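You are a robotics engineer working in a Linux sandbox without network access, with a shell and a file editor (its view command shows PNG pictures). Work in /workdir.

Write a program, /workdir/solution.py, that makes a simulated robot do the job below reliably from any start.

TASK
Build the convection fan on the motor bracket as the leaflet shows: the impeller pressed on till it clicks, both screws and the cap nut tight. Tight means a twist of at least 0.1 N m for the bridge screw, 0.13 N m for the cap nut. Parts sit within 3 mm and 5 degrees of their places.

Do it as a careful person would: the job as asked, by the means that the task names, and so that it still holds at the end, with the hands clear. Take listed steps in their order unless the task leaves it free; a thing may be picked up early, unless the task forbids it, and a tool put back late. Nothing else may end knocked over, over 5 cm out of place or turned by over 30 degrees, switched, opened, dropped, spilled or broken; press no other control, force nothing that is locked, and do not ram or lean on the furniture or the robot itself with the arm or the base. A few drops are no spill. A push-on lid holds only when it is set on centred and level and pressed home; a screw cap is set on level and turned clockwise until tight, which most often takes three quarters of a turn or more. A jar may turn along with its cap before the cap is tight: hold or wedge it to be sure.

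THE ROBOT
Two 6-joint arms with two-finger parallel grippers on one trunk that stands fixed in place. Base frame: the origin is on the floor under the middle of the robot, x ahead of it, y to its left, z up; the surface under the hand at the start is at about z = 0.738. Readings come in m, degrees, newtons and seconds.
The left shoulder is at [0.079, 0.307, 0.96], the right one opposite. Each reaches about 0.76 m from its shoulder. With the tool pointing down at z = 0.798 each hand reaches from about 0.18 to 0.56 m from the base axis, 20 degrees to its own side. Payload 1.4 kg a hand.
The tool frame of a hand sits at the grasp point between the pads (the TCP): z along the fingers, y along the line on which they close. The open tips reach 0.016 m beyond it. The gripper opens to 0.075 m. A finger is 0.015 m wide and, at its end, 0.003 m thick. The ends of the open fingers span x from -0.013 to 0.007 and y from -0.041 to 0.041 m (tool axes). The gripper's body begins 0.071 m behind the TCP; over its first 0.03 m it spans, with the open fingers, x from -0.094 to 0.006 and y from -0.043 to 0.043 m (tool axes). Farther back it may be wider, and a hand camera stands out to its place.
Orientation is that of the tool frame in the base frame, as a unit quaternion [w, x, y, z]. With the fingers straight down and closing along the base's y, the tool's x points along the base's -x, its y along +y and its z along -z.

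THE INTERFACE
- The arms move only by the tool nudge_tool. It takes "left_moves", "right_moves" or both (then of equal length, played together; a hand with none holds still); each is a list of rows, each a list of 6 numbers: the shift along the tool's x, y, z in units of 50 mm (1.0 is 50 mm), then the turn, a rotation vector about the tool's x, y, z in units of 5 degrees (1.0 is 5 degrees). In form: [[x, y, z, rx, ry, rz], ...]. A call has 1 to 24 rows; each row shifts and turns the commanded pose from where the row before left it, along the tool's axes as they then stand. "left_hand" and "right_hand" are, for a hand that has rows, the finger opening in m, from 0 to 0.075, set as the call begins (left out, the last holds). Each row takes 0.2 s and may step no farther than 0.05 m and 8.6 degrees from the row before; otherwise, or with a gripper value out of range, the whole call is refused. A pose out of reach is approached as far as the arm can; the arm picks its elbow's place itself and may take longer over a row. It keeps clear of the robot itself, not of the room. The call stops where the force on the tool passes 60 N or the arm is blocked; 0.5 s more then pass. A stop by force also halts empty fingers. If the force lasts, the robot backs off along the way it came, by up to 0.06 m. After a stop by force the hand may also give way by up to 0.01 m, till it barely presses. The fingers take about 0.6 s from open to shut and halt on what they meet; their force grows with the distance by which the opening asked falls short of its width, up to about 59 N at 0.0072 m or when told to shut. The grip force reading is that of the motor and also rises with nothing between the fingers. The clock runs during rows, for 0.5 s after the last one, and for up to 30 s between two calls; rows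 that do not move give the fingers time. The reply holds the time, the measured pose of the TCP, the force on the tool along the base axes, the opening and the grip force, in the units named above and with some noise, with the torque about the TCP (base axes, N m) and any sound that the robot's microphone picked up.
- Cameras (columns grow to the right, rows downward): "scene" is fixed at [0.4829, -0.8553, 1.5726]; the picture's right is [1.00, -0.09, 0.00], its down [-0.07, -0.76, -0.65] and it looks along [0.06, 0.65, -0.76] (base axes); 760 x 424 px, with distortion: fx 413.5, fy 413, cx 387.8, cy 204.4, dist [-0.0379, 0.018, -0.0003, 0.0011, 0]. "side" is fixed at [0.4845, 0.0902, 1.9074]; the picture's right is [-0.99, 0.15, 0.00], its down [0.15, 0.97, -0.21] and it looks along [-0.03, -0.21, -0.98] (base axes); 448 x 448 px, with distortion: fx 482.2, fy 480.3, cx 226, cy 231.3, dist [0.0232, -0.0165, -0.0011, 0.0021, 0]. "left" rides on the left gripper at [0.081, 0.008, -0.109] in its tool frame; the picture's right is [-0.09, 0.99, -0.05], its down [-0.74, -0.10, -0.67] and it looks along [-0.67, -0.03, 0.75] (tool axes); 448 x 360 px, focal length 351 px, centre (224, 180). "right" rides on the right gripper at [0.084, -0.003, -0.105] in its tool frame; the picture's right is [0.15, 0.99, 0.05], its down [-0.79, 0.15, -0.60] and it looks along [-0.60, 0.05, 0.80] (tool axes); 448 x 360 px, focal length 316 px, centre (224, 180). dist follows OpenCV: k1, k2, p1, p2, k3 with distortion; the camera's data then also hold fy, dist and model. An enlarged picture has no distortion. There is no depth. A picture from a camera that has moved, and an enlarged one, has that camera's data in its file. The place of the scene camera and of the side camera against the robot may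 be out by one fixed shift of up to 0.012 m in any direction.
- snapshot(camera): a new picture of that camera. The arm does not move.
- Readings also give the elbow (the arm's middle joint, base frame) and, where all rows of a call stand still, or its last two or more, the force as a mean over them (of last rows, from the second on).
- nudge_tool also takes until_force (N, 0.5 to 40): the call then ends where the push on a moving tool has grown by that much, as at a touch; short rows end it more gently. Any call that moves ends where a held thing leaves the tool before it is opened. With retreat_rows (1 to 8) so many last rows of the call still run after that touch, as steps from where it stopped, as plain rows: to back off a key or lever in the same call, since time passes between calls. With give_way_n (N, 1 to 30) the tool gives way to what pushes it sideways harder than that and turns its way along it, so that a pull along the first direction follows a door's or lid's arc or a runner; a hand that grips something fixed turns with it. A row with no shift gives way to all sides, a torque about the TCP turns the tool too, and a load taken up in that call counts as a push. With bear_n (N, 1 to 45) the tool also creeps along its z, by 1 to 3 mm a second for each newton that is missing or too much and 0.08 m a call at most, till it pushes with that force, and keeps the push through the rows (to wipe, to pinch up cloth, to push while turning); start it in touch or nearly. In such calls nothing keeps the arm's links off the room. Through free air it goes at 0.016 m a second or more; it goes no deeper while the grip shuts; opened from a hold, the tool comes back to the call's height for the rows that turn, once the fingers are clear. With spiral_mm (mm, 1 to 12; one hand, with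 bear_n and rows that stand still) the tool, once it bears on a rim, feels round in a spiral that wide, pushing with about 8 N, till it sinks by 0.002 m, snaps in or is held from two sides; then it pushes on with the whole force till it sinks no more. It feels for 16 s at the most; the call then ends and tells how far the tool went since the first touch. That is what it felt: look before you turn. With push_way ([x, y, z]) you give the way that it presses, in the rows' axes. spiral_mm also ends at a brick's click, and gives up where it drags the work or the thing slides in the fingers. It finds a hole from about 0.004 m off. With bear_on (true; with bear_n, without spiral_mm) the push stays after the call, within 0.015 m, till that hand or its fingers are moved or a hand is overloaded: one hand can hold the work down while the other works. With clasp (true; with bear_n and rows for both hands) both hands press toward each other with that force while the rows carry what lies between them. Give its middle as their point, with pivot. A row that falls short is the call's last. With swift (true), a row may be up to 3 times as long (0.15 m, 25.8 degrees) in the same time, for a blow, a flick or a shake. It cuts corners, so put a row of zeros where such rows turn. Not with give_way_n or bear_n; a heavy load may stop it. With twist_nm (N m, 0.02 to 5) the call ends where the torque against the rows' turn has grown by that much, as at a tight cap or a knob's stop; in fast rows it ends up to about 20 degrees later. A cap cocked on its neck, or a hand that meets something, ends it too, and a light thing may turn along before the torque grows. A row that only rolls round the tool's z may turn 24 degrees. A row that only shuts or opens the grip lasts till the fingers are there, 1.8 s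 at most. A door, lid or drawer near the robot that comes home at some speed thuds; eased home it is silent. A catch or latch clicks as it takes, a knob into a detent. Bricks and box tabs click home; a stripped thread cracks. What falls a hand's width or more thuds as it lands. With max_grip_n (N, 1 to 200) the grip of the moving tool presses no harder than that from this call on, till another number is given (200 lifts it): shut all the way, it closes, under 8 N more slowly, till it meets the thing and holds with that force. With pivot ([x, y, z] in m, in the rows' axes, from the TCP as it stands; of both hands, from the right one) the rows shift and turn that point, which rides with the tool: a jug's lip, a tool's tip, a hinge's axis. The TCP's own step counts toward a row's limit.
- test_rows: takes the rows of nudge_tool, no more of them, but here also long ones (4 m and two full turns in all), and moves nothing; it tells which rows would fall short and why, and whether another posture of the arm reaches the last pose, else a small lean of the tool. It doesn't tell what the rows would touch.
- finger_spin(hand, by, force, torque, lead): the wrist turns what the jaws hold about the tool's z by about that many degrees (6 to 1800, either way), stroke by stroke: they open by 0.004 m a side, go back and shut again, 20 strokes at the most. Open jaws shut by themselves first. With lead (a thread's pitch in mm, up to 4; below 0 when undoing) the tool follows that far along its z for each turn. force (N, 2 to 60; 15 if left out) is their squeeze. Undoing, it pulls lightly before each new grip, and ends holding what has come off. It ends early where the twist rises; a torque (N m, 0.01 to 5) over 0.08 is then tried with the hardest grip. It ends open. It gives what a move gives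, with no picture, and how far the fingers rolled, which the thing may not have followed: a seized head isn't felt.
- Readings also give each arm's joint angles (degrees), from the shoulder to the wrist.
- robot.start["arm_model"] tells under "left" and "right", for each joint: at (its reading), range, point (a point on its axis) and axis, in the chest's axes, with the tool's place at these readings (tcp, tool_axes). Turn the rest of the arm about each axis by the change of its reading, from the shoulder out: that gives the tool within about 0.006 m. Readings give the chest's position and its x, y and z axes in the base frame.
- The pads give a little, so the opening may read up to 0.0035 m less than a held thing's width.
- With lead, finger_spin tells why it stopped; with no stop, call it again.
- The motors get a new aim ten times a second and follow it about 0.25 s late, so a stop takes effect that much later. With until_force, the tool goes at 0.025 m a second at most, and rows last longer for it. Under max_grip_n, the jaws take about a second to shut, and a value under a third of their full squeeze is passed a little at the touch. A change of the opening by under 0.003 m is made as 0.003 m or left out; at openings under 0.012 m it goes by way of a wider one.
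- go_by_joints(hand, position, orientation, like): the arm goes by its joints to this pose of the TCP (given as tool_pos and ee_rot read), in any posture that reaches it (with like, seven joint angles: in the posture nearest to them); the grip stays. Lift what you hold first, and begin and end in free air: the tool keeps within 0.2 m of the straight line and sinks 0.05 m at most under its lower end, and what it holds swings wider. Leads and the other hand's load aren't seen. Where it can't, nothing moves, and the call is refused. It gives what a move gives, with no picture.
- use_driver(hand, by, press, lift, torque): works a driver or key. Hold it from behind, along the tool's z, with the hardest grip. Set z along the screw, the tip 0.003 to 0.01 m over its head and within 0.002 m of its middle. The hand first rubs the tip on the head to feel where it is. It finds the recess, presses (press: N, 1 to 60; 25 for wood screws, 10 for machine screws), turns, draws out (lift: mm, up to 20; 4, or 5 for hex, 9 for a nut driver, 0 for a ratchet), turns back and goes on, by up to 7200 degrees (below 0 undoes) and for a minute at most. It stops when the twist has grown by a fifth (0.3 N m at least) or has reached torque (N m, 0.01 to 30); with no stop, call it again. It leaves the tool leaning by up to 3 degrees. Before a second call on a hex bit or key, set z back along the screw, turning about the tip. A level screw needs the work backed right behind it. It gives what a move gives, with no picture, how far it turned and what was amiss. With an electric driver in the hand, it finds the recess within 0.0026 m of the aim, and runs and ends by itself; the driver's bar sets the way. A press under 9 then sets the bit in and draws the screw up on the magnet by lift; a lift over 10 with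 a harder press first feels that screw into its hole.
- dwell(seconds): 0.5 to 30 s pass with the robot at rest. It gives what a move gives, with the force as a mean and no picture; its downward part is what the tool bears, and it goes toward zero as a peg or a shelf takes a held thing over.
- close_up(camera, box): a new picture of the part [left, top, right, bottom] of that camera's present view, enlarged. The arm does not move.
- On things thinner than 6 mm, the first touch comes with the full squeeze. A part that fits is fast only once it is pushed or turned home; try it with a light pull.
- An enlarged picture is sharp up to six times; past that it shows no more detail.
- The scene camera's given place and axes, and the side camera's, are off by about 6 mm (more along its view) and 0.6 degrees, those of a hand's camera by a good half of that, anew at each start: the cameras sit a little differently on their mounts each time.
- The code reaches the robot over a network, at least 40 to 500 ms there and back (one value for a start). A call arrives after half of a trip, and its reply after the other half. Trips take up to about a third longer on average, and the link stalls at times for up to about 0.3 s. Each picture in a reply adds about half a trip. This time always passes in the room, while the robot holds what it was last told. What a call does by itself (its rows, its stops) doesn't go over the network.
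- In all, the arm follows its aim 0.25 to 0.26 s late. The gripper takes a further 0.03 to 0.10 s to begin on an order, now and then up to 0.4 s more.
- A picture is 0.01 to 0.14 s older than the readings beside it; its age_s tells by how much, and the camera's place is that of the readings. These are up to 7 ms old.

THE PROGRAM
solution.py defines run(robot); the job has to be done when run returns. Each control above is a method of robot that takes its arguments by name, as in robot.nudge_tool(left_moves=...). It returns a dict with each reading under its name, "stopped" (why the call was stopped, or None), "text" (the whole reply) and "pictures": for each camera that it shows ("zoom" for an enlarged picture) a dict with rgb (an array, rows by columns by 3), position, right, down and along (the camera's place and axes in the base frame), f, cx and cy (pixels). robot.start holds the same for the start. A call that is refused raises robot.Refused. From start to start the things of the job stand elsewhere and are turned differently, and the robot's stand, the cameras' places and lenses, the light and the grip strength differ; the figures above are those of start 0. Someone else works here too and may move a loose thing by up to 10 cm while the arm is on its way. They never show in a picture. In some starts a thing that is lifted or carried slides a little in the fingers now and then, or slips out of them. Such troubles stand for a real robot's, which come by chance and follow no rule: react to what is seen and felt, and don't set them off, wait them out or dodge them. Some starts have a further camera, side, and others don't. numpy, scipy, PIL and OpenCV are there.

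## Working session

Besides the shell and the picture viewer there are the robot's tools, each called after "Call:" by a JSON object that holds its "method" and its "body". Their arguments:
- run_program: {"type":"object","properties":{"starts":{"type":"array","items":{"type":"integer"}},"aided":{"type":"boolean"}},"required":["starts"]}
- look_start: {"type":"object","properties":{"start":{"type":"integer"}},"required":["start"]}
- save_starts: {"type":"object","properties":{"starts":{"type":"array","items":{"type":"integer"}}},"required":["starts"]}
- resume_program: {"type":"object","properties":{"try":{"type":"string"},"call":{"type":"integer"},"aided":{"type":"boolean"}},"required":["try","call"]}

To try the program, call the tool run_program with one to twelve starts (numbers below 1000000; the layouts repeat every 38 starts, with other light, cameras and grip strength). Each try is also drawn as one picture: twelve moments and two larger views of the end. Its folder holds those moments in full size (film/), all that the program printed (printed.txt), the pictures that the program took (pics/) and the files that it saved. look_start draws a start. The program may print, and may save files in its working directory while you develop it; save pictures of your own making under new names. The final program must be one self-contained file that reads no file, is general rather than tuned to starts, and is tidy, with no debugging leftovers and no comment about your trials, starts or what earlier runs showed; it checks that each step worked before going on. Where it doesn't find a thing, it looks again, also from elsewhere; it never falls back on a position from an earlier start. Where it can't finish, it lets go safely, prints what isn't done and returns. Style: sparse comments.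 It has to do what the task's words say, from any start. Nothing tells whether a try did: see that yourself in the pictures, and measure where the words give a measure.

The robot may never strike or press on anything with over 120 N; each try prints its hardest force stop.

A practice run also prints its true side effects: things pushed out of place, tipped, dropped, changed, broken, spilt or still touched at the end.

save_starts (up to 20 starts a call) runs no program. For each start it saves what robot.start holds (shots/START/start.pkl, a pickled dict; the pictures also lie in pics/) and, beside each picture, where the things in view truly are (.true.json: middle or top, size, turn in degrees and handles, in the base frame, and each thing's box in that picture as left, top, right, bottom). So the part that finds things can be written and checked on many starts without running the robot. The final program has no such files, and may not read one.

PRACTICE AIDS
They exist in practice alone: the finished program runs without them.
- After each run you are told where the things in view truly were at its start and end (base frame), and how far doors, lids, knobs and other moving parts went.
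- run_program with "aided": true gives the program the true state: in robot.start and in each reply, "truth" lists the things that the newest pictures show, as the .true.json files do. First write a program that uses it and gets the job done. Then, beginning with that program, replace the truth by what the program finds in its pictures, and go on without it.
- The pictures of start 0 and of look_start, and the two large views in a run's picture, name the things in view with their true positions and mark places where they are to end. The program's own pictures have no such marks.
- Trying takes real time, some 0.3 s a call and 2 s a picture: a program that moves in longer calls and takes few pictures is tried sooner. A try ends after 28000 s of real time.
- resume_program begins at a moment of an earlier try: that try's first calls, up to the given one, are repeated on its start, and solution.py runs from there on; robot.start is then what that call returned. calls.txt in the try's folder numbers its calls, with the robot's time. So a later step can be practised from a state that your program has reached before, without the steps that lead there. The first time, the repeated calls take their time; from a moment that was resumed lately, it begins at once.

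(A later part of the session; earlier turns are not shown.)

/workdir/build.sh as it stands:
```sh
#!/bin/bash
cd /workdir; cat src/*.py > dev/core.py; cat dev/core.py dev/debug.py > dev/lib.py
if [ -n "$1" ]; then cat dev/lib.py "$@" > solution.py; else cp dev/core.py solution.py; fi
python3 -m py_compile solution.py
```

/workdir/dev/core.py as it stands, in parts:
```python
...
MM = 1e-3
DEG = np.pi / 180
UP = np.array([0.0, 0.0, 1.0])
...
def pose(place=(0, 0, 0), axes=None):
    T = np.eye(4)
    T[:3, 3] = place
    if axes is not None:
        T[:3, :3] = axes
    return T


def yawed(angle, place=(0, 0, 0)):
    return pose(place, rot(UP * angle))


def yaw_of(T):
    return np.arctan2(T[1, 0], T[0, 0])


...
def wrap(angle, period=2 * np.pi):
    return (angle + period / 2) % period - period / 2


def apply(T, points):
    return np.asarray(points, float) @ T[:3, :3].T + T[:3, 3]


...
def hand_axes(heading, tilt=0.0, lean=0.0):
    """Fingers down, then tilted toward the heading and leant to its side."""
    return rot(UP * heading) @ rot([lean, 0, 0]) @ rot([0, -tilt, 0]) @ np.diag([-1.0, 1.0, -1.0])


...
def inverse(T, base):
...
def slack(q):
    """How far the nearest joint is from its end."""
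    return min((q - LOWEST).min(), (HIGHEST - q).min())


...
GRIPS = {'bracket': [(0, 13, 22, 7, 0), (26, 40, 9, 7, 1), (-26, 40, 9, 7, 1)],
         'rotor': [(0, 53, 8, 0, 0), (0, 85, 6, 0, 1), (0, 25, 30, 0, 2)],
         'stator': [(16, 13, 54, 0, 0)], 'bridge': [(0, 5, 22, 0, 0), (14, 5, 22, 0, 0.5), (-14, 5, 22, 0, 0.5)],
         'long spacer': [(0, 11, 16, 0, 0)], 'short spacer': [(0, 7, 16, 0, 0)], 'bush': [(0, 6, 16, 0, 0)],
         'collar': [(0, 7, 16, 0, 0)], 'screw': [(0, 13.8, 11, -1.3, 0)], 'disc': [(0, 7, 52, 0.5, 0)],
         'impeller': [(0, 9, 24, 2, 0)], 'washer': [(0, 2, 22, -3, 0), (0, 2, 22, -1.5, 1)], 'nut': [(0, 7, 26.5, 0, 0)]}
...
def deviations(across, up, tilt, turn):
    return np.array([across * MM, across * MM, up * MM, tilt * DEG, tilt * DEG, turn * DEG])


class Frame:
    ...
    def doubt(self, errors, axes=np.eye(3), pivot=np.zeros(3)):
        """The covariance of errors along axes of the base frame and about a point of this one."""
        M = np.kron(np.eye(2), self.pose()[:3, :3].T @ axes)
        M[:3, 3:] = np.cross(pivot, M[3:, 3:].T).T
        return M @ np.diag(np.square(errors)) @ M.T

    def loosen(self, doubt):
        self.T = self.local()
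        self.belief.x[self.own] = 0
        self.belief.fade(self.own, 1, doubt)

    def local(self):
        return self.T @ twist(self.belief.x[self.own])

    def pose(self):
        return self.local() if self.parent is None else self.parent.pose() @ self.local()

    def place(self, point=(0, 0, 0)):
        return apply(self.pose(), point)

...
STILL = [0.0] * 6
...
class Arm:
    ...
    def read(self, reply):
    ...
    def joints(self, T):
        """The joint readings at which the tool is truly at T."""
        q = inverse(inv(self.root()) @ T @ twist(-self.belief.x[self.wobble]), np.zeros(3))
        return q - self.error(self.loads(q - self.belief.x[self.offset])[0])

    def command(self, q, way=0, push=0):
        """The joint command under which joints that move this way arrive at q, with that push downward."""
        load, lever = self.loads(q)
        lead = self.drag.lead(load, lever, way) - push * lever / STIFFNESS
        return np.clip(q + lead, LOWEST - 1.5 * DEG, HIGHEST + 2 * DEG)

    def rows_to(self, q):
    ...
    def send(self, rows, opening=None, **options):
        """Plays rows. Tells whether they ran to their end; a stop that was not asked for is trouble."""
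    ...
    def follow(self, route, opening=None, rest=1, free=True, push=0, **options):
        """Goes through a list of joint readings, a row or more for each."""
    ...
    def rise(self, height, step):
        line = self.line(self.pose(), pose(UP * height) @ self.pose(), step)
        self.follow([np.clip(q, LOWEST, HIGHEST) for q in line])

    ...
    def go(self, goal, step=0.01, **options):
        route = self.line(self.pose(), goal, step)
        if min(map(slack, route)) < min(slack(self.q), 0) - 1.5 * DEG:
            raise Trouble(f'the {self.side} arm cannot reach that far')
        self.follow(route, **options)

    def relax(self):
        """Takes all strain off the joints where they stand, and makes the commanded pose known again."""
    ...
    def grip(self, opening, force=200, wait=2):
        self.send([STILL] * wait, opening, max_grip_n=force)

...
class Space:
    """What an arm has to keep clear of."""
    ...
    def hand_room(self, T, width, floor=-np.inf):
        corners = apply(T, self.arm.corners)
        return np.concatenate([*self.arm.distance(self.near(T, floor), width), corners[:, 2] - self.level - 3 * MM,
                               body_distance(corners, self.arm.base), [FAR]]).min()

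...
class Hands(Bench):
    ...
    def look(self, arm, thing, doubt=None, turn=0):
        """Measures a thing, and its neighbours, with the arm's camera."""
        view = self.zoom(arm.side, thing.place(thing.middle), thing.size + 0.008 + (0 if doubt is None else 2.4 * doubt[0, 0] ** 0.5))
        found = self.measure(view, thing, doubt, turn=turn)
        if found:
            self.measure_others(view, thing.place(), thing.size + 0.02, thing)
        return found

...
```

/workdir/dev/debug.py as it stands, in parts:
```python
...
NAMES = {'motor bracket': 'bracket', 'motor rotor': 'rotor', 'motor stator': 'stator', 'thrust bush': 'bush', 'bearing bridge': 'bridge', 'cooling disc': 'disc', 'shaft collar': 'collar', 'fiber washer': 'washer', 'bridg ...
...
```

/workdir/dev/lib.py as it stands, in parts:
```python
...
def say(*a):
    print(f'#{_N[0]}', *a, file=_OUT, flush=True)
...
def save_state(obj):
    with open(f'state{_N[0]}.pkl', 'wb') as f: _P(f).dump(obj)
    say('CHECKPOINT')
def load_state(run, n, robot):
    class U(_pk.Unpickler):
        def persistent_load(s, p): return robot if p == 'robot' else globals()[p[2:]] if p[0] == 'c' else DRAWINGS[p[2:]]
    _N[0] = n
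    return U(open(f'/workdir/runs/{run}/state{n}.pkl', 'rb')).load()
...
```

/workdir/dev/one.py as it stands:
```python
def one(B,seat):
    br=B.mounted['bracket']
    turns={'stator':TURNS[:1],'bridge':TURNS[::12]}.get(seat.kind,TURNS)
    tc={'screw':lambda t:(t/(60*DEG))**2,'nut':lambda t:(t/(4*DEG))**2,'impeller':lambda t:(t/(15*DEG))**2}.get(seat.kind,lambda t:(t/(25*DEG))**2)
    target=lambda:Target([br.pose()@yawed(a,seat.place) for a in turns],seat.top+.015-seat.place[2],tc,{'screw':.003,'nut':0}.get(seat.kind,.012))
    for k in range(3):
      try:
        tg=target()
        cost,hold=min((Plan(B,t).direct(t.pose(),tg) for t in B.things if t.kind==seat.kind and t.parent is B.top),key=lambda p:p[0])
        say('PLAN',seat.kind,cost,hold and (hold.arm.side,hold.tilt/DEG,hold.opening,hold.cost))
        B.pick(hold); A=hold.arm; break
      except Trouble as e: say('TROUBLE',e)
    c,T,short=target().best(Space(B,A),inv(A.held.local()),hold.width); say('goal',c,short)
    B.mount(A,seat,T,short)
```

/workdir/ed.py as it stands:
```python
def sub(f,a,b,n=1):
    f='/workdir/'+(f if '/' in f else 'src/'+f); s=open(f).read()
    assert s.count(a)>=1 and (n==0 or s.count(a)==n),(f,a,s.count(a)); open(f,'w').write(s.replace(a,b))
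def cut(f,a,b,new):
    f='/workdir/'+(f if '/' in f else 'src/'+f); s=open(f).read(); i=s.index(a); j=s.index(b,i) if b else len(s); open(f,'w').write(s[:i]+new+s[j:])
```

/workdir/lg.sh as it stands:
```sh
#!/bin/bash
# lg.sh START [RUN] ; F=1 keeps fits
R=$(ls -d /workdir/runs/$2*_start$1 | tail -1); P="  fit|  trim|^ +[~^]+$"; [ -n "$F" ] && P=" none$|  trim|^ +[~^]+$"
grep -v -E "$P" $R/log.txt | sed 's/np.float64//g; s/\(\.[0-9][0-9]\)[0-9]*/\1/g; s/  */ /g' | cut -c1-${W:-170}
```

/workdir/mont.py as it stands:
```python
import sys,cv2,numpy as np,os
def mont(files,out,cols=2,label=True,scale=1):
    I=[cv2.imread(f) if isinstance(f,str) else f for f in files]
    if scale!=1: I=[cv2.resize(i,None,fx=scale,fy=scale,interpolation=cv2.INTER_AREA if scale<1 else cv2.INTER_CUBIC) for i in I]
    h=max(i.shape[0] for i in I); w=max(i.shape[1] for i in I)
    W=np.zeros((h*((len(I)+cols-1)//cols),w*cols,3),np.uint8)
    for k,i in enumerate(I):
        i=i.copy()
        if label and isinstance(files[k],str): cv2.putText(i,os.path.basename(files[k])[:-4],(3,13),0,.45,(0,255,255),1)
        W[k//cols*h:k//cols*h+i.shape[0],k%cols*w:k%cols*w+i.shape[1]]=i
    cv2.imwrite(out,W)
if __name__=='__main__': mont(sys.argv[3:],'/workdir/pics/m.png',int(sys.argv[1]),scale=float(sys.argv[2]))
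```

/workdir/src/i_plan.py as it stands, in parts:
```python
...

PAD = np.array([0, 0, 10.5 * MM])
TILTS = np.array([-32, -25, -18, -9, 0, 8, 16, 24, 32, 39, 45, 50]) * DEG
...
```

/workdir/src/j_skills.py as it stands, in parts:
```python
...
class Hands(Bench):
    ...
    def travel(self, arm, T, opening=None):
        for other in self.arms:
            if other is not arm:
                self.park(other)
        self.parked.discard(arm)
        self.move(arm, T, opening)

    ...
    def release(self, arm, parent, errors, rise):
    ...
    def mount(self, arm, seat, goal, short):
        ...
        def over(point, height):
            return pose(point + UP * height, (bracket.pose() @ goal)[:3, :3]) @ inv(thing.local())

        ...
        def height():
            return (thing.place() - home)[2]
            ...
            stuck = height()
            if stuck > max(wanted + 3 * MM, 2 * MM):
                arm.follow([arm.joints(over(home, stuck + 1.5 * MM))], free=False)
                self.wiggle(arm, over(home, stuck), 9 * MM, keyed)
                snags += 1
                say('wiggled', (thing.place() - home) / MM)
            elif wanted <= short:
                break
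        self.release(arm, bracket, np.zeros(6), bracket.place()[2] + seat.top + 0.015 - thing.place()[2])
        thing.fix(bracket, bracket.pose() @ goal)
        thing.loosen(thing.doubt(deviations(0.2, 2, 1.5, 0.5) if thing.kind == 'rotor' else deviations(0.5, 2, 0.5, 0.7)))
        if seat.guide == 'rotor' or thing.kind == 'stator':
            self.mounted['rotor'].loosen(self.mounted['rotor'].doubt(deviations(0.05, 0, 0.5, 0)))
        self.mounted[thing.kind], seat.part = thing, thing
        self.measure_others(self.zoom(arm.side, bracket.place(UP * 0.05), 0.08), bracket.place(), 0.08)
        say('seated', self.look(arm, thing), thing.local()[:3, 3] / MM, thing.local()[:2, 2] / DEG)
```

Call:
{"method": "resume_program", "body": {"try": "026_start15", "call": 387, "aided": true}}

```text
start 15: the program ran to its end; ended at 755 s after 36 calls; force stops 0; side effects: none; picture: runs/027_start15/film.png
truly, at the start (base frame, m): motor bracket middle [0.346, -0.109, 0.766], turned 178.0 degrees; long spacer middle [0.263, -0.356, 0.745], turned -176.0 degrees; short spacer middle [0.51, -0.101, 0.743], turned -133.0 degrees; long spacer middle [0.516, 0.11, 0.745], turned 119.0 degrees; short spacer middle [0.317, 0.14, 0.743], turned -38.0 degrees; motor rotor middle [0.552, -0.17, 0.797], turned 16.0 degrees; motor stator middle [0.407, 0.014, 0.752], turned -174.0 degrees; thrust bush middle [0.293, 0.034, 0.743], turned 10.0 degrees; bearing bridge middle [0.364, 0.075, 0.742], turned -173.0 degrees; cooling disc middle [0.432, -0.215, 0.743], turned -45.0 degrees; shaft collar middle [0.518, -0.22, 0.743], turned -88.0 degrees; fiber washer middle [0.337, -0.251, 0.752], turned 82.0 degrees; bridge screw middle [0.456, -0.143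, 0.741], turned -6.0 degrees; bridge screw middle [0.508, 0.141, 0.741], turned 141.0 degrees; fan impeller middle [0.475, -0.4, 0.746], turned -159.0 degrees; cap nut middle [0.388, -0.313, 0.746], turned -105.0 degrees
truly, at the end (base frame, m): motor bracket middle [0.346, -0.109, 0.766], turned 177.0 degrees; short spacer middle [0.373, -0.11, 0.786], turned -84.0 degrees; motor rotor middle [0.346, -0.109, 0.804], turned 43.0 degrees; motor stator middle [0.331, -0.109, 0.775], turned 177.0 degrees; bearing bridge middle [0.347, -0.108, 0.796], turned 178.0 degrees; cooling disc middle [0.432, -0.215, 0.743], turned -45.0 degrees; shaft collar middle [0.518, -0.22, 0.743], turned -88.0 degrees; fiber washer middle [0.337, -0.251, 0.752], turned 82.0 degrees; bridge screw middle [0.456, -0.143, 0.741], turned -6.0 degrees; bridge screw middle [0.372, -0.11, 0.797], turned 58.0 degrees; fan impeller middle [0.475, -0.4, 0.746], turned -159.0 degrees; cap nut middle [0.388, -0.313, 0.746], turned -105.0 degrees; washer rest middle [0.335, -0.248, 0.744], turned -81.0 degrees; rotor block middle [0.542, 0.02, 0.762], turned 95.0 degrees; return box right lid wing middle [0.335, 0.622, 0.739], turned to 0.0 degrees (shut 90.0, open 0.0); return box lid flap middle [0.438, 0.528, 0.739], turned to 0.0 degrees (shut 90.0, open 0.0)
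truly, parts that move: return box right lid wing turns from 90 (shut) to 0 (open) degrees: 0 at the start, 0 to 0 on the way, 0 at the end; return box lid flap turns from 90 (shut) to 0 (open) degrees: 0 at the start, 0 to 0 on the way, 0 at the end; return box lid turns from 90 (shut) to 0 (open) degrees: 0 at the start, 0 to 0 on the way, 0 at the end; return box right back ear turns from 90 (shut) to 0 (open) degrees: 0 at the start, 0 to 0 on the way, 0 at the end
```

```bash
cd /workdir && W=230 ./lg.sh 15; cd runs/027_start15; python3 ../../mont.py 3 1.4 $(ls f*.jpg | tail -6)
```

```text
#316 turned [-25.37 -0.94 65.05] lag [-0.46 1.44] 10.0 11.3 [1.1, 0.9, -0.5] 0.02 [([346, -109, 766], 177.0), ([372, -110, 797], 93.0)] 682.4
#319 back [-26.99 -0.54 65.8 ] lag [ 0.31 -0.96] 18.0 0.0 [1.9, 0.6, -0.1] -0.01 [([346, -109, 766], 177.0), ([372, -110, 797], 93.0)] 688.3
#320 turned [-26.31 0.38 65.22] lag [-0.39 1.37] 10.0 11.1 [1.3, 0.7, -0.5] 0.04 [([346, -109, 766], 177.0), ([372, -110, 797], 88.0)] 692.7
#323 back [-26.26 -1.67 65.7 ] lag [ 0.37 -1.21] 18.0 0.0 [1.3, 1.2, 1.0] -0.04 [([346, -109, 766], 177.0), ([372, -110, 797], 88.0)] 698.4
#324 turned [-25.45 -1.06 65.16] lag [-0.79 1.31] 10.0 12.0 [1.4, 1.7, 0.3] 0.05 [([346, -109, 766], 177.0), ([372, -110, 797], 83.0)] 702.8
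#327 back [-26.08 -1.94 65.86] lag [ 0.3 -1.12] 18.0 0.0 [2.5, 1.6, -1.0] -0.01 [([346, -109, 766], 177.0), ([372, -110, 797], 83.0)] 708.9
#328 turned [-25.96 -0.03 65.19] lag [-0.52 1.41] 10.0 11.7 [1.0, 1.1, 0.2] 0.07 [([346, -109, 766], 177.0), ([372, -110, 797], 79.0)] 713.2
#331 back [-25.85 -1.31 65.93] lag [ 0.34 -1.1 ] 18.0 0.2 [1.7, 0.9, -0.3] 0.01 [([346, -109, 766], 177.0), ([372, -110, 797], 79.0)] 719.1
#333 turned [-26.12 -0.2 65.99] lag [-0.55 1.34] 10.0 9.0 [1.8, 0.0, 0.6] 0.05 [([346, -109, 766], 177.0), ([372, -110, 797], 75.0)] 724.3
#336 back [-27.54 -2.27 67.2 ] lag [ 0.44 -0.99] 18.0 0.0 [1.5, 1.8, 0.1] 0.01 [([346, -109, 766], 177.0), ([372, -110, 797], 75.0)] 730.0
#337 turned [-26.08 -0.14 66.22] lag [-0.42 1.74] 9.5 11.0 [0.5, 0.8, 0.1] 0.09 [([346, -109, 766], 177.0), ([372, -110, 797], 68.0)] 734.3
#340 back [-26.84 -2.09 67.27] lag [ 0.36 -1.14] 17.5 0.0 [1.8, 1.1, -0.3] -0.04 [([346, -109, 766], 177.0), ([372, -110, 797], 68.0)] 740.2
#341 turned [-25.58 -0.59 66.22] lag [-0.64 1.44] 9.5 11.9 [2.1, 0.8, 0.3] 0.05 [([346, -109, 766], 177.0), ([372, -110, 797], 58.0)] 744.6
#344 back [-25.48 -2.01 65.66] lag [ 0.25 -1.24] 17.5 0.3 [2.2, 0.8, 0.2] -0.02 [([346, -109, 766], 177.0), ([372, -110, 797], 58.0)] 750.5
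#347 [-26.14 -0.2 51.61] [-0.05 -0.37 55.34]
#348 CHECKPOINT
#348 real 123.96 cpu 1.57
```

View /workdir/pics/m.png

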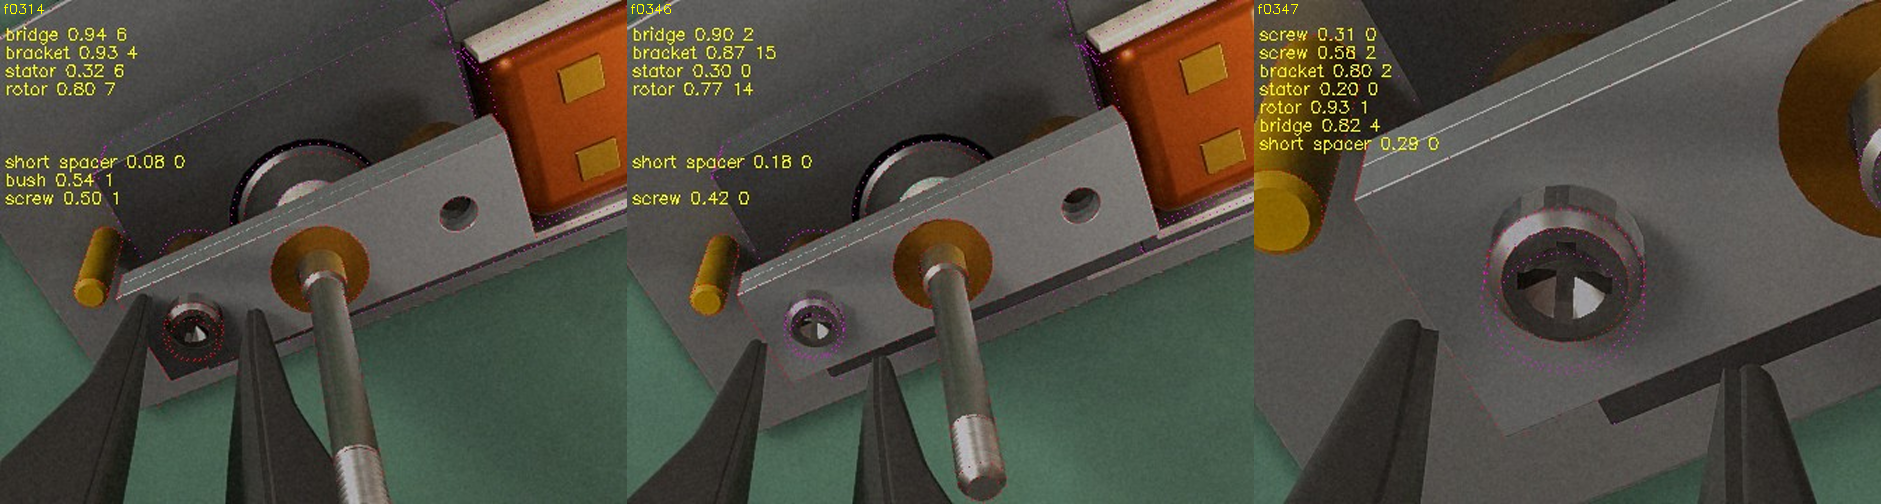

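```bash
cd /workdir && tail -1 runs/027_start15/calls.txt; cat > dev/e14.py <<'E'
TIP=np.array([0,0,16.3*MM])
def tr(name):
    return [(np.round(np.array(t['centre'])*1000).astype(int).tolist(),t['yaw']) for t in TRUTH['now'] if t['name'] in name and t['centre'][2]>.76]
def main(robot):
    B=load_state('024_start15',312,robot); seat=B.seats[8]; S=seat.part
    A=B.arms[1]; br=B.mounted['bracket']; bd=B.mounted['bridge']
    def at(h,z): return pose(br.place([seat.place[0],0,z*MM]),hand_axes(h))@pose(-TIP)
    h=yaw_of(br.pose())+np.pi; H=h+np.linspace(56,-56,15)*DEG
    bd.loosen(bd.doubt(deviations(.7,1,.2,1.5)))
    A.read(robot.start); A.relax(); B.look(A,bd); A.go(at(H[0],65),.004)
    def rep(s): say(s,apply(inv(br.pose())@A.pose(),TIP)/MM,'q6',A.q[5]/DEG,'lag',(inverse(A.aim,A.base)-A.q)[[0,5]]/DEG,A.width/MM,A.reply['right_grasp_force'],A.reply['right_contact_force'],A.reply['right_wrist_torque'][2],tr(['bridge screw','motor bracket']),A.reply['t'])
    for F,tw in [(12,None),(25,None),(200,.05),(200,.12),(200,.12),(200,.2),(200,.3),(200,None),(200,None),(200,None),(200,.12)]:
        say('F',F,tw)
        ok=A.follow([A.q]+[A.joints(at(a,65)) for a in H],0,free=False,rest=0,max_grip_n=F,**({'twist_nm':tw} if tw else {})); 
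        if not ok: say(_CALLS[-2][3]['right_wrist_torque'])
        rep('turned')
        A.send(A.rows_to(A.command(A.q)))
        A.grip(.018,wait=1)
        now=H[0]+wrap(yaw_of(A.pose())+np.pi-H[0])
        A.follow([A.joints(at(a,65.5)) for a in H[::-1] if a>now-.02],free=False)
    A.rise(.02,.005); B.look(A,bd); B.look(A,S,S.doubt(deviations(.3,3,1,0))); say(S.local()[:3,3]/MM,bd.local()[:3,3]/MM); A.rise(.06,.01); save_state(B)
E
./build.sh dev/e14.py
```

```text
423 755.4 s nudge_tool
```

Call:
{"method": "resume_program", "body": {"try": "026_start15", "call": 387, "aided": true}}

```text
start 15: the program ran to its end; ended at 781 s after 56 calls; force stops 0; side effects: none; picture: runs/028_start15/film.png
truly, at the start (base frame, m): motor bracket middle [0.346, -0.109, 0.766], turned 178.0 degrees; long spacer middle [0.263, -0.356, 0.745], turned -176.0 degrees; short spacer middle [0.51, -0.101, 0.743], turned -133.0 degrees; long spacer middle [0.516, 0.11, 0.745], turned 119.0 degrees; short spacer middle [0.317, 0.14, 0.743], turned -38.0 degrees; motor rotor middle [0.552, -0.17, 0.797], turned 16.0 degrees; motor stator middle [0.407, 0.014, 0.752], turned -174.0 degrees; thrust bush middle [0.293, 0.034, 0.743], turned 10.0 degrees; bearing bridge middle [0.364, 0.075, 0.742], turned -173.0 degrees; cooling disc middle [0.432, -0.215, 0.743], turned -45.0 degrees; shaft collar middle [0.518, -0.22, 0.743], turned -88.0 degrees; fiber washer middle [0.337, -0.251, 0.752], turned 82.0 degrees; bridge screw middle [0.456, -0.143, 0.741], turned -6.0 degrees; bridge screw middle [0.508, 0.141, 0.741], turned 141.0 degrees; fan impeller middle [0.475, -0.4, 0.746], turned -159.0 degrees; cap nut middle [0.388, -0.313, 0.746],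 turned -105.0 degrees
truly, at the end (base frame, m): motor bracket middle [0.346, -0.109, 0.766], turned 177.0 degrees; short spacer middle [0.372, -0.11, 0.786], turned -84.0 degrees; motor rotor middle [0.346, -0.109, 0.804], turned 43.0 degrees; motor stator middle [0.33, -0.109, 0.774], turned 177.0 degrees; bearing bridge middle [0.346, -0.108, 0.796], turned 178.0 degrees; cooling disc middle [0.432, -0.215, 0.743], turned -45.0 degrees; shaft collar middle [0.518, -0.22, 0.743], turned -88.0 degrees; bridge screw middle [0.456, -0.143, 0.741], turned -6.0 degrees; bridge screw middle [0.372, -0.11, 0.797], turned -65.0 degrees; fan impeller middle [0.475, -0.4, 0.746], turned -159.0 degrees; cap nut middle [0.388, -0.313, 0.746], turned -105.0 degrees; washer rest middle [0.335, -0.248, 0.744], turned -81.0 degrees; rotor block middle [0.542, 0.02, 0.762], turned 95.0 degrees; return box right lid wing middle [0.335, 0.622, 0.739], turned to 0.0 degrees (shut 90.0, open 0.0); return box lid flap middle [0.438, 0.528, 0.739], turned to 0.0 degrees (shut 90.0, open 0.0); return box lid middle [0.437, 0.626, 0.739], turned to 0.0 degrees (shut 90.0, open 0.0)
truly, parts that move: return box right lid wing turns from 90 (shut) to 0 (open) degrees: 0 at the start, 0 to 0 on the way, 0 at the end; return box lid flap turns from 90 (shut) to 0 (open) degrees: 0 at the start, 0 to 0 on the way, 0 at the end; return box lid turns from 90 (shut) to 0 (open) degrees: 0 at the start, 0 to 0 on the way, 0 at the end
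```

```bash
cd /workdir && W=260 ./lg.sh 15
```

```text
#315 F 12 None
#316 turned [-25.5 -0.63 65.15] q6 81.28 lag [-0.5 2.67] 10.0 11.4 [1.3, 0.6, -0.1] 0.02 [([346, -109, 766], 177.0), ([372, -110, 797], 91.0)] 682.2
#319 F 25 None
#320 turned [-25.41 -0.71 65.02] q6 81.29 lag [-0.38 2.94] 9.7 26.7 [1.6, 0.5, -0.1] 0.12 [([346, -109, 766], 177.0), ([372, -110, 797], 25.0)] 691.9
#323 F 200 0.05
#324 REPLY nudge_tool stopped in row 5 (right hand): the torque grew by the amount asked; the commanded pose is now the measured one ['stopped in row 5 (right hand): the torque grew by the amount asked; the commanded pose is now the measured one']
#325 [-0.09, -0.1, -0.07]
#325 turned [-26.12 -1.52 65.02] q6 -16.20 lag [-0.02 1.02] 9.5 55.7 [0.9, 1.1, 2.5] 0.04 [([346, -109, 766], 177.0), ([372, -110, 797], 23.0)] 699.9
#328 F 200 0.12
#329 REPLY nudge_tool stopped in row 13 (right hand): the torque grew by the amount asked; the commanded pose is now the measured one ['stopped in row 13 (right hand): the torque grew by the amount asked; the commanded pose is now the measured one']
#330 [-0.11, 0.03, -0.01]
#330 turned [-26.34 -0.26 64.87] q6 30.19 lag [0.05 0.31] 9.0 56.0 [0.2, 0.6, 0.3] 0.04 [([346, -109, 766], 177.0), ([372, -110, 797], -25.0)] 708.5
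#333 F 200 0.12
#334 REPLY nudge_tool stopped in row 8 (right hand): the torque grew by the amount asked; the commanded pose is now the measured one ['stopped in row 8 (right hand): the torque grew by the amount asked; the commanded pose is now the measured one']
#335 [-0.07, -0.06, -0.05]
#335 turned [-25.93 0.29 65.38] q6 0.37 lag [0.06 0.3 ] 9.0 56.5 [0.5, 0.9, 2.2] 0.01 [([346, -109, 766], 177.0), ([372, -110, 797], -32.0)] 716.8
#338 F 200 0.2
#339 REPLY nudge_tool stopped in row 11 (right hand): the torque grew by the amount asked; the commanded pose is now the measured one ['stopped in row 11 (right hand): the torque grew by the amount asked; the commanded pose is now the measured one']
#340 [0.0, 0.02, -0.01]
#340 turned [-25.84 0.11 65.02] q6 24.29 lag [0.08 0.42] 9.0 55.5 [0.0, 0.0, 0.1] 0.09 [([346, -109, 766], 177.0), ([372, -110, 797], -54.0)] 724.8
#343 F 200 0.3
#344 turned [-26.41 0.06 65.66] q6 80.82 lag [-0.56 3.42] 9.2 55.5 [0.9, -0.3, 0.0] 0.13 [([346, -109, 766], 177.0), ([372, -110, 797], -59.0)] 734.9
#347 F 200 None
#348 turned [-26.48 0.18 65.98] q6 80.69 lag [-0.56 3.54] 9.0 56.0 [0.7, 0.5, -0.1] 0.19 [([346, -109, 766], 177.0), ([372, -110, 797], -62.0)] 744.8
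#351 F 200 None
#352 turned [-25.6 -0.77 65.71] q6 80.78 lag [-0.74 3.46] 9.0 55.9 [0.7, 1.0, 0.6] 0.19 [([346, -109, 766], 177.0), ([372, -110, 797], -64.0)] 755.2
#355 F 200 None
#356 turned [-25.44 -0.98 66.07] q6 80.92 lag [-0.83 3.31] 9.0 56.5 [1.4, 1.4, 0.0] 0.18 [([346, -109, 766], 177.0), ([372, -110, 797], -65.0)] 765.0
#359 F 200 0.12
#360 REPLY nudge_tool stopped in row 6 (right hand): the torque grew by the amount asked; the commanded pose is now the measured one ['stopped in row 6 (right hand): the torque grew by the amount asked; the commanded pose is now the measured one']
#361 [-0.02, -0.04, -0.1]
#361 turned [-26.21 -0.77 66.17] q6 -11.90 lag [0.1 0.32] 9.0 55.7 [-0.7, 0.8, -0.5] 0.05 [([346, -109, 766], 177.0), ([372, -110, 797], -65.0)] 773.4
#367 [-26.3 -0.03 51.89] [-0. -0.4 55.25]
#368 CHECKPOINT
#368 real 182.75 cpu 1.42
```

```bash
cd /workdir && tail -1 runs/028_start15/calls.txt; python3 - <<'E'
from ed import *
sub('i_plan.py',"PAD = np.array([0, 0, 10.5 * MM])","PAD, TIP = UP * 10.5 * MM, UP * 16.3 * MM")
sub('j_skills.py',"        self.release(arm, bracket, np.zeros(6)","""        if thing.kind == 'impeller':
            self.press(arm, lambda: over(home, height()), height)
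        if thing.kind == 'nut':
            return
        self.release(arm, bracket, np.zeros(6)""")
open('src/j_skills.py','a').write('''
    def press(self, arm, upright_pose, height):
        arm.heard = ''
        for push in range(8, 57, 6):
            arm.send(arm.rows_to(arm.command(arm.joints(upright_pose()), push=push)) + [STILL])
            say('press', push, height() / MM, (arm.q - arm.joints(upright_pose())) / DEG, arm.reply[arm.side + '_contact_force'])
            if 'click' in arm.heard:
                break

    def sector(self, arm, space, tool, axis, width):
        """The longest run of clockwise turns about a vertical axis through which the hand can take this pose."""
        def free(turn):
            T = yawed(turn, axis) @ pose(-axis) @ tool
            return slack(arm.joints(T)) > 2 * DEG and space.hand_room(T, width, apply(T, TIP)[2] + 4 * MM) > 3 * MM
        turns = arm.joints(tool)[5] - np.arange(-104, 105, 8) * DEG
        return max((list(run) for good, run in itertools.groupby(turns, free) if good), key=len, default=[])

    def tighten(self, seat, level):
        thing, bracket = seat.part, self.mounted['bracket']
        opening = GRIPS[thing.kind][0][2] * MM + 8 * MM

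        def at(turn, lift=0.0):
            return pose(bracket.place([seat.place[0], 0, level + lift]), hand_axes(turn)) @ pose(-TIP)
        turns, arm = max(((self.sector(arm, Space(self, arm, (thing,)), at(0), thing.place(), opening), arm)
                          for arm in self.arms), key=lambda pair: len(pair[0]) - 2 * (pair[1] in self.parked))
        say('sector', arm.side, turns[0] / DEG, turns[-1] / DEG)
        self.travel(arm, at(turns[0], 0.025), opening)
        self.look(arm, self.mounted[seat.guide])
        arm.go(at(turns[0]), 4 * MM)
        stops = 0
        for stroke in range(30):
            if stroke % 4 == 0:
                arm.relax()
            ended = arm.follow([arm.q] + [arm.joints(at(turn)) for turn in turns], 0, 0, False, twist_nm=0.14)
            say('stroke', stroke, ended, apply(inv(bracket.pose()) @ arm.pose(), TIP) / MM, arm.width / MM, arm.reply[arm.side + '_wrist_torque'][2], tr(thing.kind), tr('rotor'))
            stops = 0 if ended else stops + 1
            arm.send(arm.rows_to(arm.command(arm.q)) + [STILL], opening)
            if stops == 2:
                break
            back = [arm.joints(at(turn, MM)) for turn in turns[::-1]]
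            arm.follow([q for q in back[:-1] if q[5] < arm.q[5]] + back[-1:], rest=0, free=False)
        arm.rise(0.025, 5 * MM)
        say('tight', self.look(arm, thing, thing.doubt(deviations(0.3, 4, 0.5, 0))), thing.local()[:3, 3] / MM)
        arm.rise(bracket.place()[2] + 0.145 - apply(arm.pose(), TIP)[2], 0.01)
''')
open('dev/debug.py','a').write('''def tr(kind):
    return [(np.round(np.array(t['centre']) * 1000).astype(int).tolist(), t['yaw'], t['tilt']) for t in TRUTH.get('now', []) if NAMES.get(t['name']) == kind]
''')
E
cat > dev/e15.py <<'E'
def main(robot):
    B=load_state('028_start15',368,robot); _N[0]=443
    one(B,B.seats[9]); save_state(B); B.tighten(B.seats[9],.0648); save_state(B)
    for seat in B.seats[10:14]:
        one(B,seat); say(tr(seat.kind)); save_state(B)
E
./build.sh dev/one.py dev/e15.py
```

```text
443 781.1 s nudge_tool
```

Call:
{"method": "resume_program", "body": {"try": "028_start15", "call": 443, "aided": true}}

```text
start 15: the program ran to its end; ended at 1104 s after 202 calls; force stops 0; side effects: cf impeller is still touched; picture: runs/029_start15/film.png
truly, at the start (base frame, m): motor bracket middle [0.346, -0.109, 0.766], turned 178.0 degrees; long spacer middle [0.263, -0.356, 0.745], turned -176.0 degrees; short spacer middle [0.51, -0.101, 0.743], turned -133.0 degrees; long spacer middle [0.516, 0.11, 0.745], turned 119.0 degrees; short spacer middle [0.317, 0.14, 0.743], turned -38.0 degrees; motor rotor middle [0.552, -0.17, 0.797], turned 16.0 degrees; motor stator middle [0.407, 0.014, 0.752], turned -174.0 degrees; thrust bush middle [0.293, 0.034, 0.743], turned 10.0 degrees; bearing bridge middle [0.364, 0.075, 0.742], turned -173.0 degrees; cooling disc middle [0.432, -0.215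, 0.743], turned -45.0 degrees; shaft collar middle [0.518, -0.22, 0.743], turned -88.0 degrees; fiber washer middle [0.337, -0.251, 0.752], turned 82.0 degrees; bridge screw middle [0.456, -0.143, 0.741], turned -6.0 degrees; bridge screw middle [0.508, 0.141, 0.741], turned 141.0 degrees; fan impeller middle [0.475, -0.4, 0.746], turned -159.0 degrees; cap nut middle [0.388, -0.313, 0.746], turned -105.0 degrees
truly, at the end (base frame, m): motor bracket middle [0.346, -0.109, 0.766], turned 177.0 degrees; motor rotor middle [0.347, -0.109, 0.804], turned 43.0 degrees; motor stator middle [0.33, -0.109, 0.774], turned 177.0 degrees; bearing bridge middle [0.347, -0.108, 0.796], turned 178.0 degrees; cooling disc middle [0.347, -0.109, 0.816], turned -3.0 degrees; fan impeller middle [0.344, -0.108, 0.888], turned -128.0 degrees; cap nut middle [0.388, -0.313, 0.746], turned -105.0 degrees; washer rest middle [0.335, -0.248, 0.744], turned -81.0 degrees; return box right lid wing middle [0.335, 0.622, 0.739], turned to 0.0 degrees (shut 90.0, open 0.0); rotor block middle [0.542, 0.02, 0.762], turned 95.0 degrees; return box lid flap middle [0.438, 0.528, 0.739], turned to 0.0 degrees (shut 90.0, open 0.0); return box lid middle [0.437, 0.626, 0.739], turned to 0.0 degrees (shut 90.0, open 0.0); return box right back ear middle [0.323, 0.729, 0.739], turned to 0.0 degrees (shut 90.0, open 0.0); screw block middle [0.393, 0.176, 0.746], turned -126.0 degrees; return box back wall middle [0.436, 0.729, 0.739], turned to -0.0 degrees (shut 90.0, open 0.0); leaflet middle [0.72, -0.161, 0.87], turned -90.0 degrees
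truly, parts that move: return box right lid wing turns from 90 (shut) to 0 (open) degrees: 0 at the start, 0 to 0 on the way, 0 at the end; return box lid flap turns from 90 (shut) to 0 (open) degrees: 0 at the start, 0 to 0 on the way, 0 at the end; return box lid turns from 90 (shut) to 0 (open) degrees: 0 at the start, 0 to 0 on the way, 0 at the end; return box right back ear turns from 90 (shut) to 0 (open) degrees: 0 at the start, 0 to 0 on the way, 0 at the end; return box back wall turns from 90 (shut) to 0 (open) degrees: -0 at the start, -0 to -0 on the way, -0 at the end
EXC , in mount
    self.inspect(arm, rim())
    ~~~~~~~~~~~~^^^^^^^^^^^^
  File "solution.py", line 1329, in inspect
    self.check_held(arm, view)
    ~~~~~~~~~~~~~~~^^^^^^^^^^^
  File "solution.py", line 1308, in check_held
    raise Lost(thing)
<run_path>.Lost: the impeller is not where it should be
```

```bash
cd /workdir && W=170 ./lg.sh 15
```

```text
#443 PLAN screw 1.57 ('right', (39.0), (0.02), (0.94))
#452 pick miss [ 0. -0.61 1.06]
#453 width 9.5 55.5
#454 goal 0.64 0.0
#462 peck screw 0 [-1.05 -2.27 -2.88] [0.5, -1.7, 2.4]
#463 slide -3.0 [-0.55 -5.29 3.24] [1.1, -0.3, 3.3]
#465 wiggled [ 4.11 -3.66 3.97]
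#466 slide -3.0 [ 3.05 -4.24 3.02] [0.5, 1.0, 4.0]
#468 wiggled [ 3.93 -4.95 3.7 ]
#469 slide -3.0 [ 2.54 -4.51 2.96] [1.5, 0.1, 3.0]
#471 wiggled [ 5.12 -3.23 3.46]
#476 seated False [26. 0. 57.5] [ 0. -0.]
#476 CHECKPOINT
#476 sector left -126.61 -158.61
#484 stroke 0 True [27.72 -1.41 64.49] 9.5 0.0 [([316, -109, 805], -51.0, 68), ([372, -110, 796], -65.0, 0)] [([346, -109, 804], 43.0, 0)]
#487 stroke 1 True [24.08 -2.64 65.51] 3.2 0.01 [([314, -110, 805], -49.0, 74), ([372, -110, 797], -64.0, 0)] [([346, -109, 804], 43.0, 0)]
#490 stroke 2 True [25.65 -0.97 65.4 ] 9.2 0.04 [([316, -109, 804], -42.0, 63), ([372, -110, 797], -64.0, 0)] [([346, -109, 804], 43.0, 0)]
#493 stroke 3 True [27.14 -0.82 65.19] 9.5 0.02 [([316, -109, 804], -44.0, 64), ([372, -110, 797], -64.0, 0)] [([346, -109, 804], 43.0, 0)]
#497 stroke 4 True [26.77 -0.24 65.14] 9.2 0.03 [([316, -109, 804], -55.0, 64), ([372, -110, 796], -64.0, 0)] [([346, -109, 804], 43.0, 0)]
#500 stroke 5 True [26.85 0.54 65.35] 9.2 0.0 [([316, -110, 805], -56.0, 66), ([372, -110, 797], -64.0, 0)] [([346, -109, 804], 43.0, 0)]
#503 stroke 6 True [26.69 -0.25 65.66] 9.2 0.01 [([316, -109, 804], -54.0, 63), ([372, -110, 797], -64.0, 0)] [([346, -109, 804], 43.0, 0)]
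#506 stroke 7 True [25.84 0.38 65.16] 9.0 0.03 [([317, -110, 804], -56.0, 63), ([372, -110, 796], -64.0, 0)] [([346, -109, 804], 43.0, 0)]
#510 stroke 8 True [26.58 -0.57 65.26] 9.2 0.02 [([316, -109, 804], -73.0, 63), ([372, -110, 797], -64.0, 0)] [([346, -109, 804], 43.0, 0)]
#513 stroke 9 True [26.41 -0.61 65.09] 9.2 0.02 [([316, -109, 804], -71.0, 63), ([372, -110, 797], -64.0, 0)] [([346, -109, 804], 43.0, 0)]
#516 stroke 10 True [27.61 0.28 65.14] 9.5 0.02 [([316, -109, 804], -69.0, 64), ([372, -110, 797], -64.0, 0)] [([346, -109, 804], 43.0, 0)]
#519 stroke 11 True [26.58 -0.43 65.29] 9.2 0.04 [([316, -109, 804], -71.0, 63), ([372, -110, 797], -64.0, 0)] [([346, -109, 804], 43.0, 0)]
#523 stroke 12 True [27.55 -0.59 65.29] 9.5 0.02 [([316, -109, 804], -71.0, 64), ([372, -110, 797], -64.0, 0)] [([346, -109, 804], 43.0, 0)]
#526 stroke 13 True [26.4 -0.93 65.62] 9.2 0.0 [([316, -109, 804], -75.0, 64), ([372, -110, 797], -64.0, 0)] [([346, -109, 804], 43.0, 0)]
#529 stroke 14 True [26.39 0.05 65.29] 9.0 0.06 [([316, -109, 804], -70.0, 63), ([372, -110, 797], -64.0, 0)] [([346, -109, 804], 43.0, 0)]
#532 stroke 15 True [27.12 -0.07 65.35] 9.5 0.03 [([317, -109, 804], -70.0, 64), ([372, -110, 797], -64.0, 0)] [([346, -109, 804], 43.0, 0)]
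#536 stroke 16 True [27.3 0.12 65.35] 9.5 0.01 [([317, -109, 804], -68.0, 64), ([372, -110, 797], -64.0, 0)] [([346, -109, 804], 43.0, 0)]
#539 stroke 17 True [26.39 0.33 64.85] 9.2 0.05 [([317, -110, 804], -67.0, 63), ([372, -110, 797], -64.0, 0)] [([346, -109, 804], 43.0, 0)]
#542 stroke 18 True [26.18 0.37 65.17] 9.0 0.01 [([317, -110, 804], -67.0, 63), ([372, -110, 797], -64.0, 0)] [([346, -109, 804], 43.0, 0)]
#545 stroke 19 True [26.33 0.21 65.11] 9.0 0.04 [([317, -109, 804], -68.0, 64), ([372, -110, 797], -64.0, 0)] [([346, -109, 804], 43.0, 0)]
#549 stroke 20 True [26.71 -0.34 65.38] 9.2 0.03 [([317, -109, 804], -71.0, 63), ([372, -110, 797], -64.0, 0)] [([346, -109, 804], 43.0, 0)]
#552 stroke 21 True [26.67 -1.18 65.83] 9.0 0.0 [([316, -109, 804], -80.0, 62), ([372, -110, 797], -64.0, 0)] [([346, -109, 804], 43.0, 0)]
#555 stroke 22 True [26.68 1.18 65.3 ] 9.5 0.02 [([317, -110, 804], -64.0, 64), ([372, -110, 797], -64.0, 0)] [([346, -109, 804], 43.0, 0)]
#558 stroke 23 True [26.42 -0.79 65.2 ] 9.2 0.01 [([317, -109, 804], -76.0, 63), ([372, -110, 797], -64.0, 0)] [([346, -109, 804], 43.0, 0)]
#562 stroke 24 True [27.1 -0.69 65.28] 9.5 0.0 [([317, -109, 804], -94.0, 62), ([372, -110, 797], -64.0, 0)] [([346, -109, 804], 43.0, 0)]
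#565 stroke 25 True [26.92 -1.47 65.23] 9.5 0.02 [([317, -109, 804], -90.0, 64), ([372, -110, 797], -64.0, 0)] [([346, -109, 804], 43.0, 0)]
#568 stroke 26 True [26.72 -0.54 65.86] 9.2 0.03 [([317, -109, 804], -84.0, 65), ([372, -110, 797], -64.0, 0)] [([346, -109, 804], 43.0, 0)]
#571 stroke 27 True [26.45 0.08 65.33] 9.2 -0.01 [([317, -109, 804], -90.0, 64), ([372, -110, 797], -64.0, 0)] [([346, -109, 804], 43.0, 0)]
#575 stroke 28 True [26.42 -0.18 65.17] 9.2 0.03 [([317, -109, 804], -93.0, 63), ([372, -110, 797], -64.0, 0)] [([346, -109, 804], 43.0, 0)]
#578 stroke 29 True [27.09 -1.45 65.24] 9.5 0.02 [([317, -109, 804], -100.0, 62), ([372, -110, 797], -64.0, 0)] [([346, -109, 804], 43.0, 0)]
#582 tight False [26. 0. 57.5]
#583 CHECKPOINT
#583 PLAN disc 0.05 ('right', (0.0), (0.07), (0.05))
#592 pick miss [ 0.14 -0.17 -0.01]
#593 width 50.8 55.7
#594 goal 0.00 0.0
#603 peck disc 0 [-0.96 0.28 -0.73] [-1.2, 0.2, 1.9]
#604 wiggled [ 1.6 -0.26 -5.24]
#605 slide 32.32 [-0.54 0.22 31.36] [0.4, -0.3, 1.0]
#606 slide 15.36 [ 0.77 -0.01 15.3 ] [-0.8, 0.6, 0.2]
#607 slide -0.70 [ 0.2 0.23 -0.17] [0.0, 0.5, 1.7]
#612 seated True [ 0.21 0.14 74.27] [0.55 0.59]
#612 [([347, -109, 816], -3.0, 2)]
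#612 CHECKPOINT
#612 PLAN collar 0.00 ('right', (0.0), (0.03), (0.00))
#618 pick miss [-0.13 0.19 -0.23]
#619 width 14.3 56.0
#620 goal 0.00 0.0
#627 peck collar 0 [-1.63 -0.91 -5.02] [-0.7, -1.2, 0.8]
#628 slide 20.56 [ 0.29 0.34 20.4 ] [0.3, 0.3, 0.6]
#629 slide 4.40 [0.11 0.59 3.73] [-0.2, 0.2, 0.6]
#630 slide -3.0 [-0.11 0.25 -0.98] [-0.2, 0.6, 3.4]
#635 seated True [-0.07 -0.09 84.89] [-0.15 -0.04]
#635 [([347, -109, 828], -81.0, 0)]
#635 CHECKPOINT
#635 PLAN impeller 0.00 ('right', (0.0), (0.04), (0.00))
#641 pick miss [ 0.59 -0.06 0.61]
#642 width 21.3 55.8
#643 goal 0.00 0.0
#645 Traceback (most recent call last):
 File "solution.py", line 1514, in run
 try: main(Spy(robot))
 File "solution.py", line 1576, in main
 one(B,seat); say(tr(seat.kind)); save_state(B)
 File "solution.py", line 1571, in one
 B.mount(A,seat,T,short)
 File "solution.py", line 1359, in mount
 self.inspect(arm, rim())
 File "solution.py", line 1329, in inspect
 self.check_held(arm, view)
 File "solution.py", line 1308, in check_held
 raise Lost(thing)
<run_path>.Lost: the impeller is not where it should be

#645 real 586.56 cpu 7.26
```

```bash
cd /workdir/runs/029_start15; ls f*.jpg | tr '\n' ' '; grep -E "^#(44[4-9]|45.|46[0-2]|63[6-9]|64.) .* (fit|trim)" log.txt | grep -v none | cut -c1-130;  python3 ../../mont.py 4 1 $(ls f*.jpg | head -6) $(ls f*.jpg | tail -13 | sed -n '1,4p;12,13p')
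```

```text
f0445.jpg f0448.jpg f0457.jpg f0460.jpg f0475.jpg f0476.jpg f0481.jpg f0582.jpg f0587.jpg f0590.jpg f0596.jpg f0599.jpg f0611.jpg f0612.jpg f0614.jpg f0617.jpg f0622.jpg f0625.jpg f0634.jpg f0635.jpg f0637.jpg f0640.jpg f0645.jpg #445    fit right screw score 0.87 n 142 share 1.00 strain 14.7 d [ 0.19  2.14 -2.33] [0.04 0.09 0.1 ]
#448    fit right screw score 0.82 n 138 share 1.00 strain 9.1 d [-0.51  2.33  0.3 ] [0.08 0.01 0.15]
#449   trim [ 3.73 -4.98 -1.44  0.  ]
#450   trim [ 2.13 -1.25 -1.43  0.  ]
#451   trim [ 1.96 -1.07 -1.22  0.  ]
#457    fit right screw score 0.97 n 107 share 0.81 strain 1.2 d [-0.16  0.64 -0.67] [-0.34  0.06  0.  ]
#457    fit right stator score 0.47 n 248 share 0.34 strain 8.8 d [-1.82 -1.66  0.67] [-0.11  0.12  0.02]
#457    fit right rotor score 0.82 n 82 share 0.32 strain 4.5 d [-0.35 -0.69  1.18] [-0.29 -0.07  0.03]
#457    fit right bridge score 0.60 n 77 share 0.26 strain 18.5 d [ 0.1   0.32 -0.67] [-0.03 -0.18 -0.39]
#460    fit right screw score 0.97 n 109 share 0.82 strain 0.2 d [-0.04  0.01 -0.05] [ 0.06  0.13 -0.  ]
#460    fit right stator score 0.55 n 152 share 0.20 strain 6.5 d [-0.58 -0.58  0.02] [-0.09  0.06 -0.07]
#460    fit right rotor score 0.41 n 38 share 0.13 strain 0.8 d [-0.    0.08  0.11] [-0.01 -0.01  0.06]
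#460    fit right bridge score 0.97 n 58 share 0.16 strain 17.8 d [ 0.15 -0.37 -0.23] [ 0.03  0.22 -0.12]
#460   trim [ 0.   -0.61 -0.02  0.  ]
#461   trim [ 0.   -0.08 -0.34  0.  ]
#637    fit right impeller score 0.78 n 485 share 0.88 strain 5.7 d [-1.19 -1.92 -1.49] [-0.01 -0.1   0.22]
#637    fit right impeller score 0.77 n 486 share 0.88 strain 4.3 d [-1.2  -1.92 -1.49] [ 0.01 -0.11  0.22]
#640    fit right impeller score 0.74 n 595 share 0.93 strain 2.2 d [ 0.08 -0.36  0.05] [-0.07 -0.14 -0.12]
#640    fit right impeller score 0.74 n 595 share 0.93 strain 1.2 d [ 0.08 -0.36  0.06] [-0.08 -0.12 -0.15]
#641   trim [0.72 0.26 0.07 0.  ]
#645    fit right impeller score 0.35 n 483 share 0.75 strain 3.1 d [-1.02 -0.73  0.06] [ 0.3  -0.36 -0.47]
#645    fit right impeller score 0.37 n 479 share 0.75 strain 5.6 d [-1.33 -1.13  0.48] [ 0.52 -0.09 -1.13]
```

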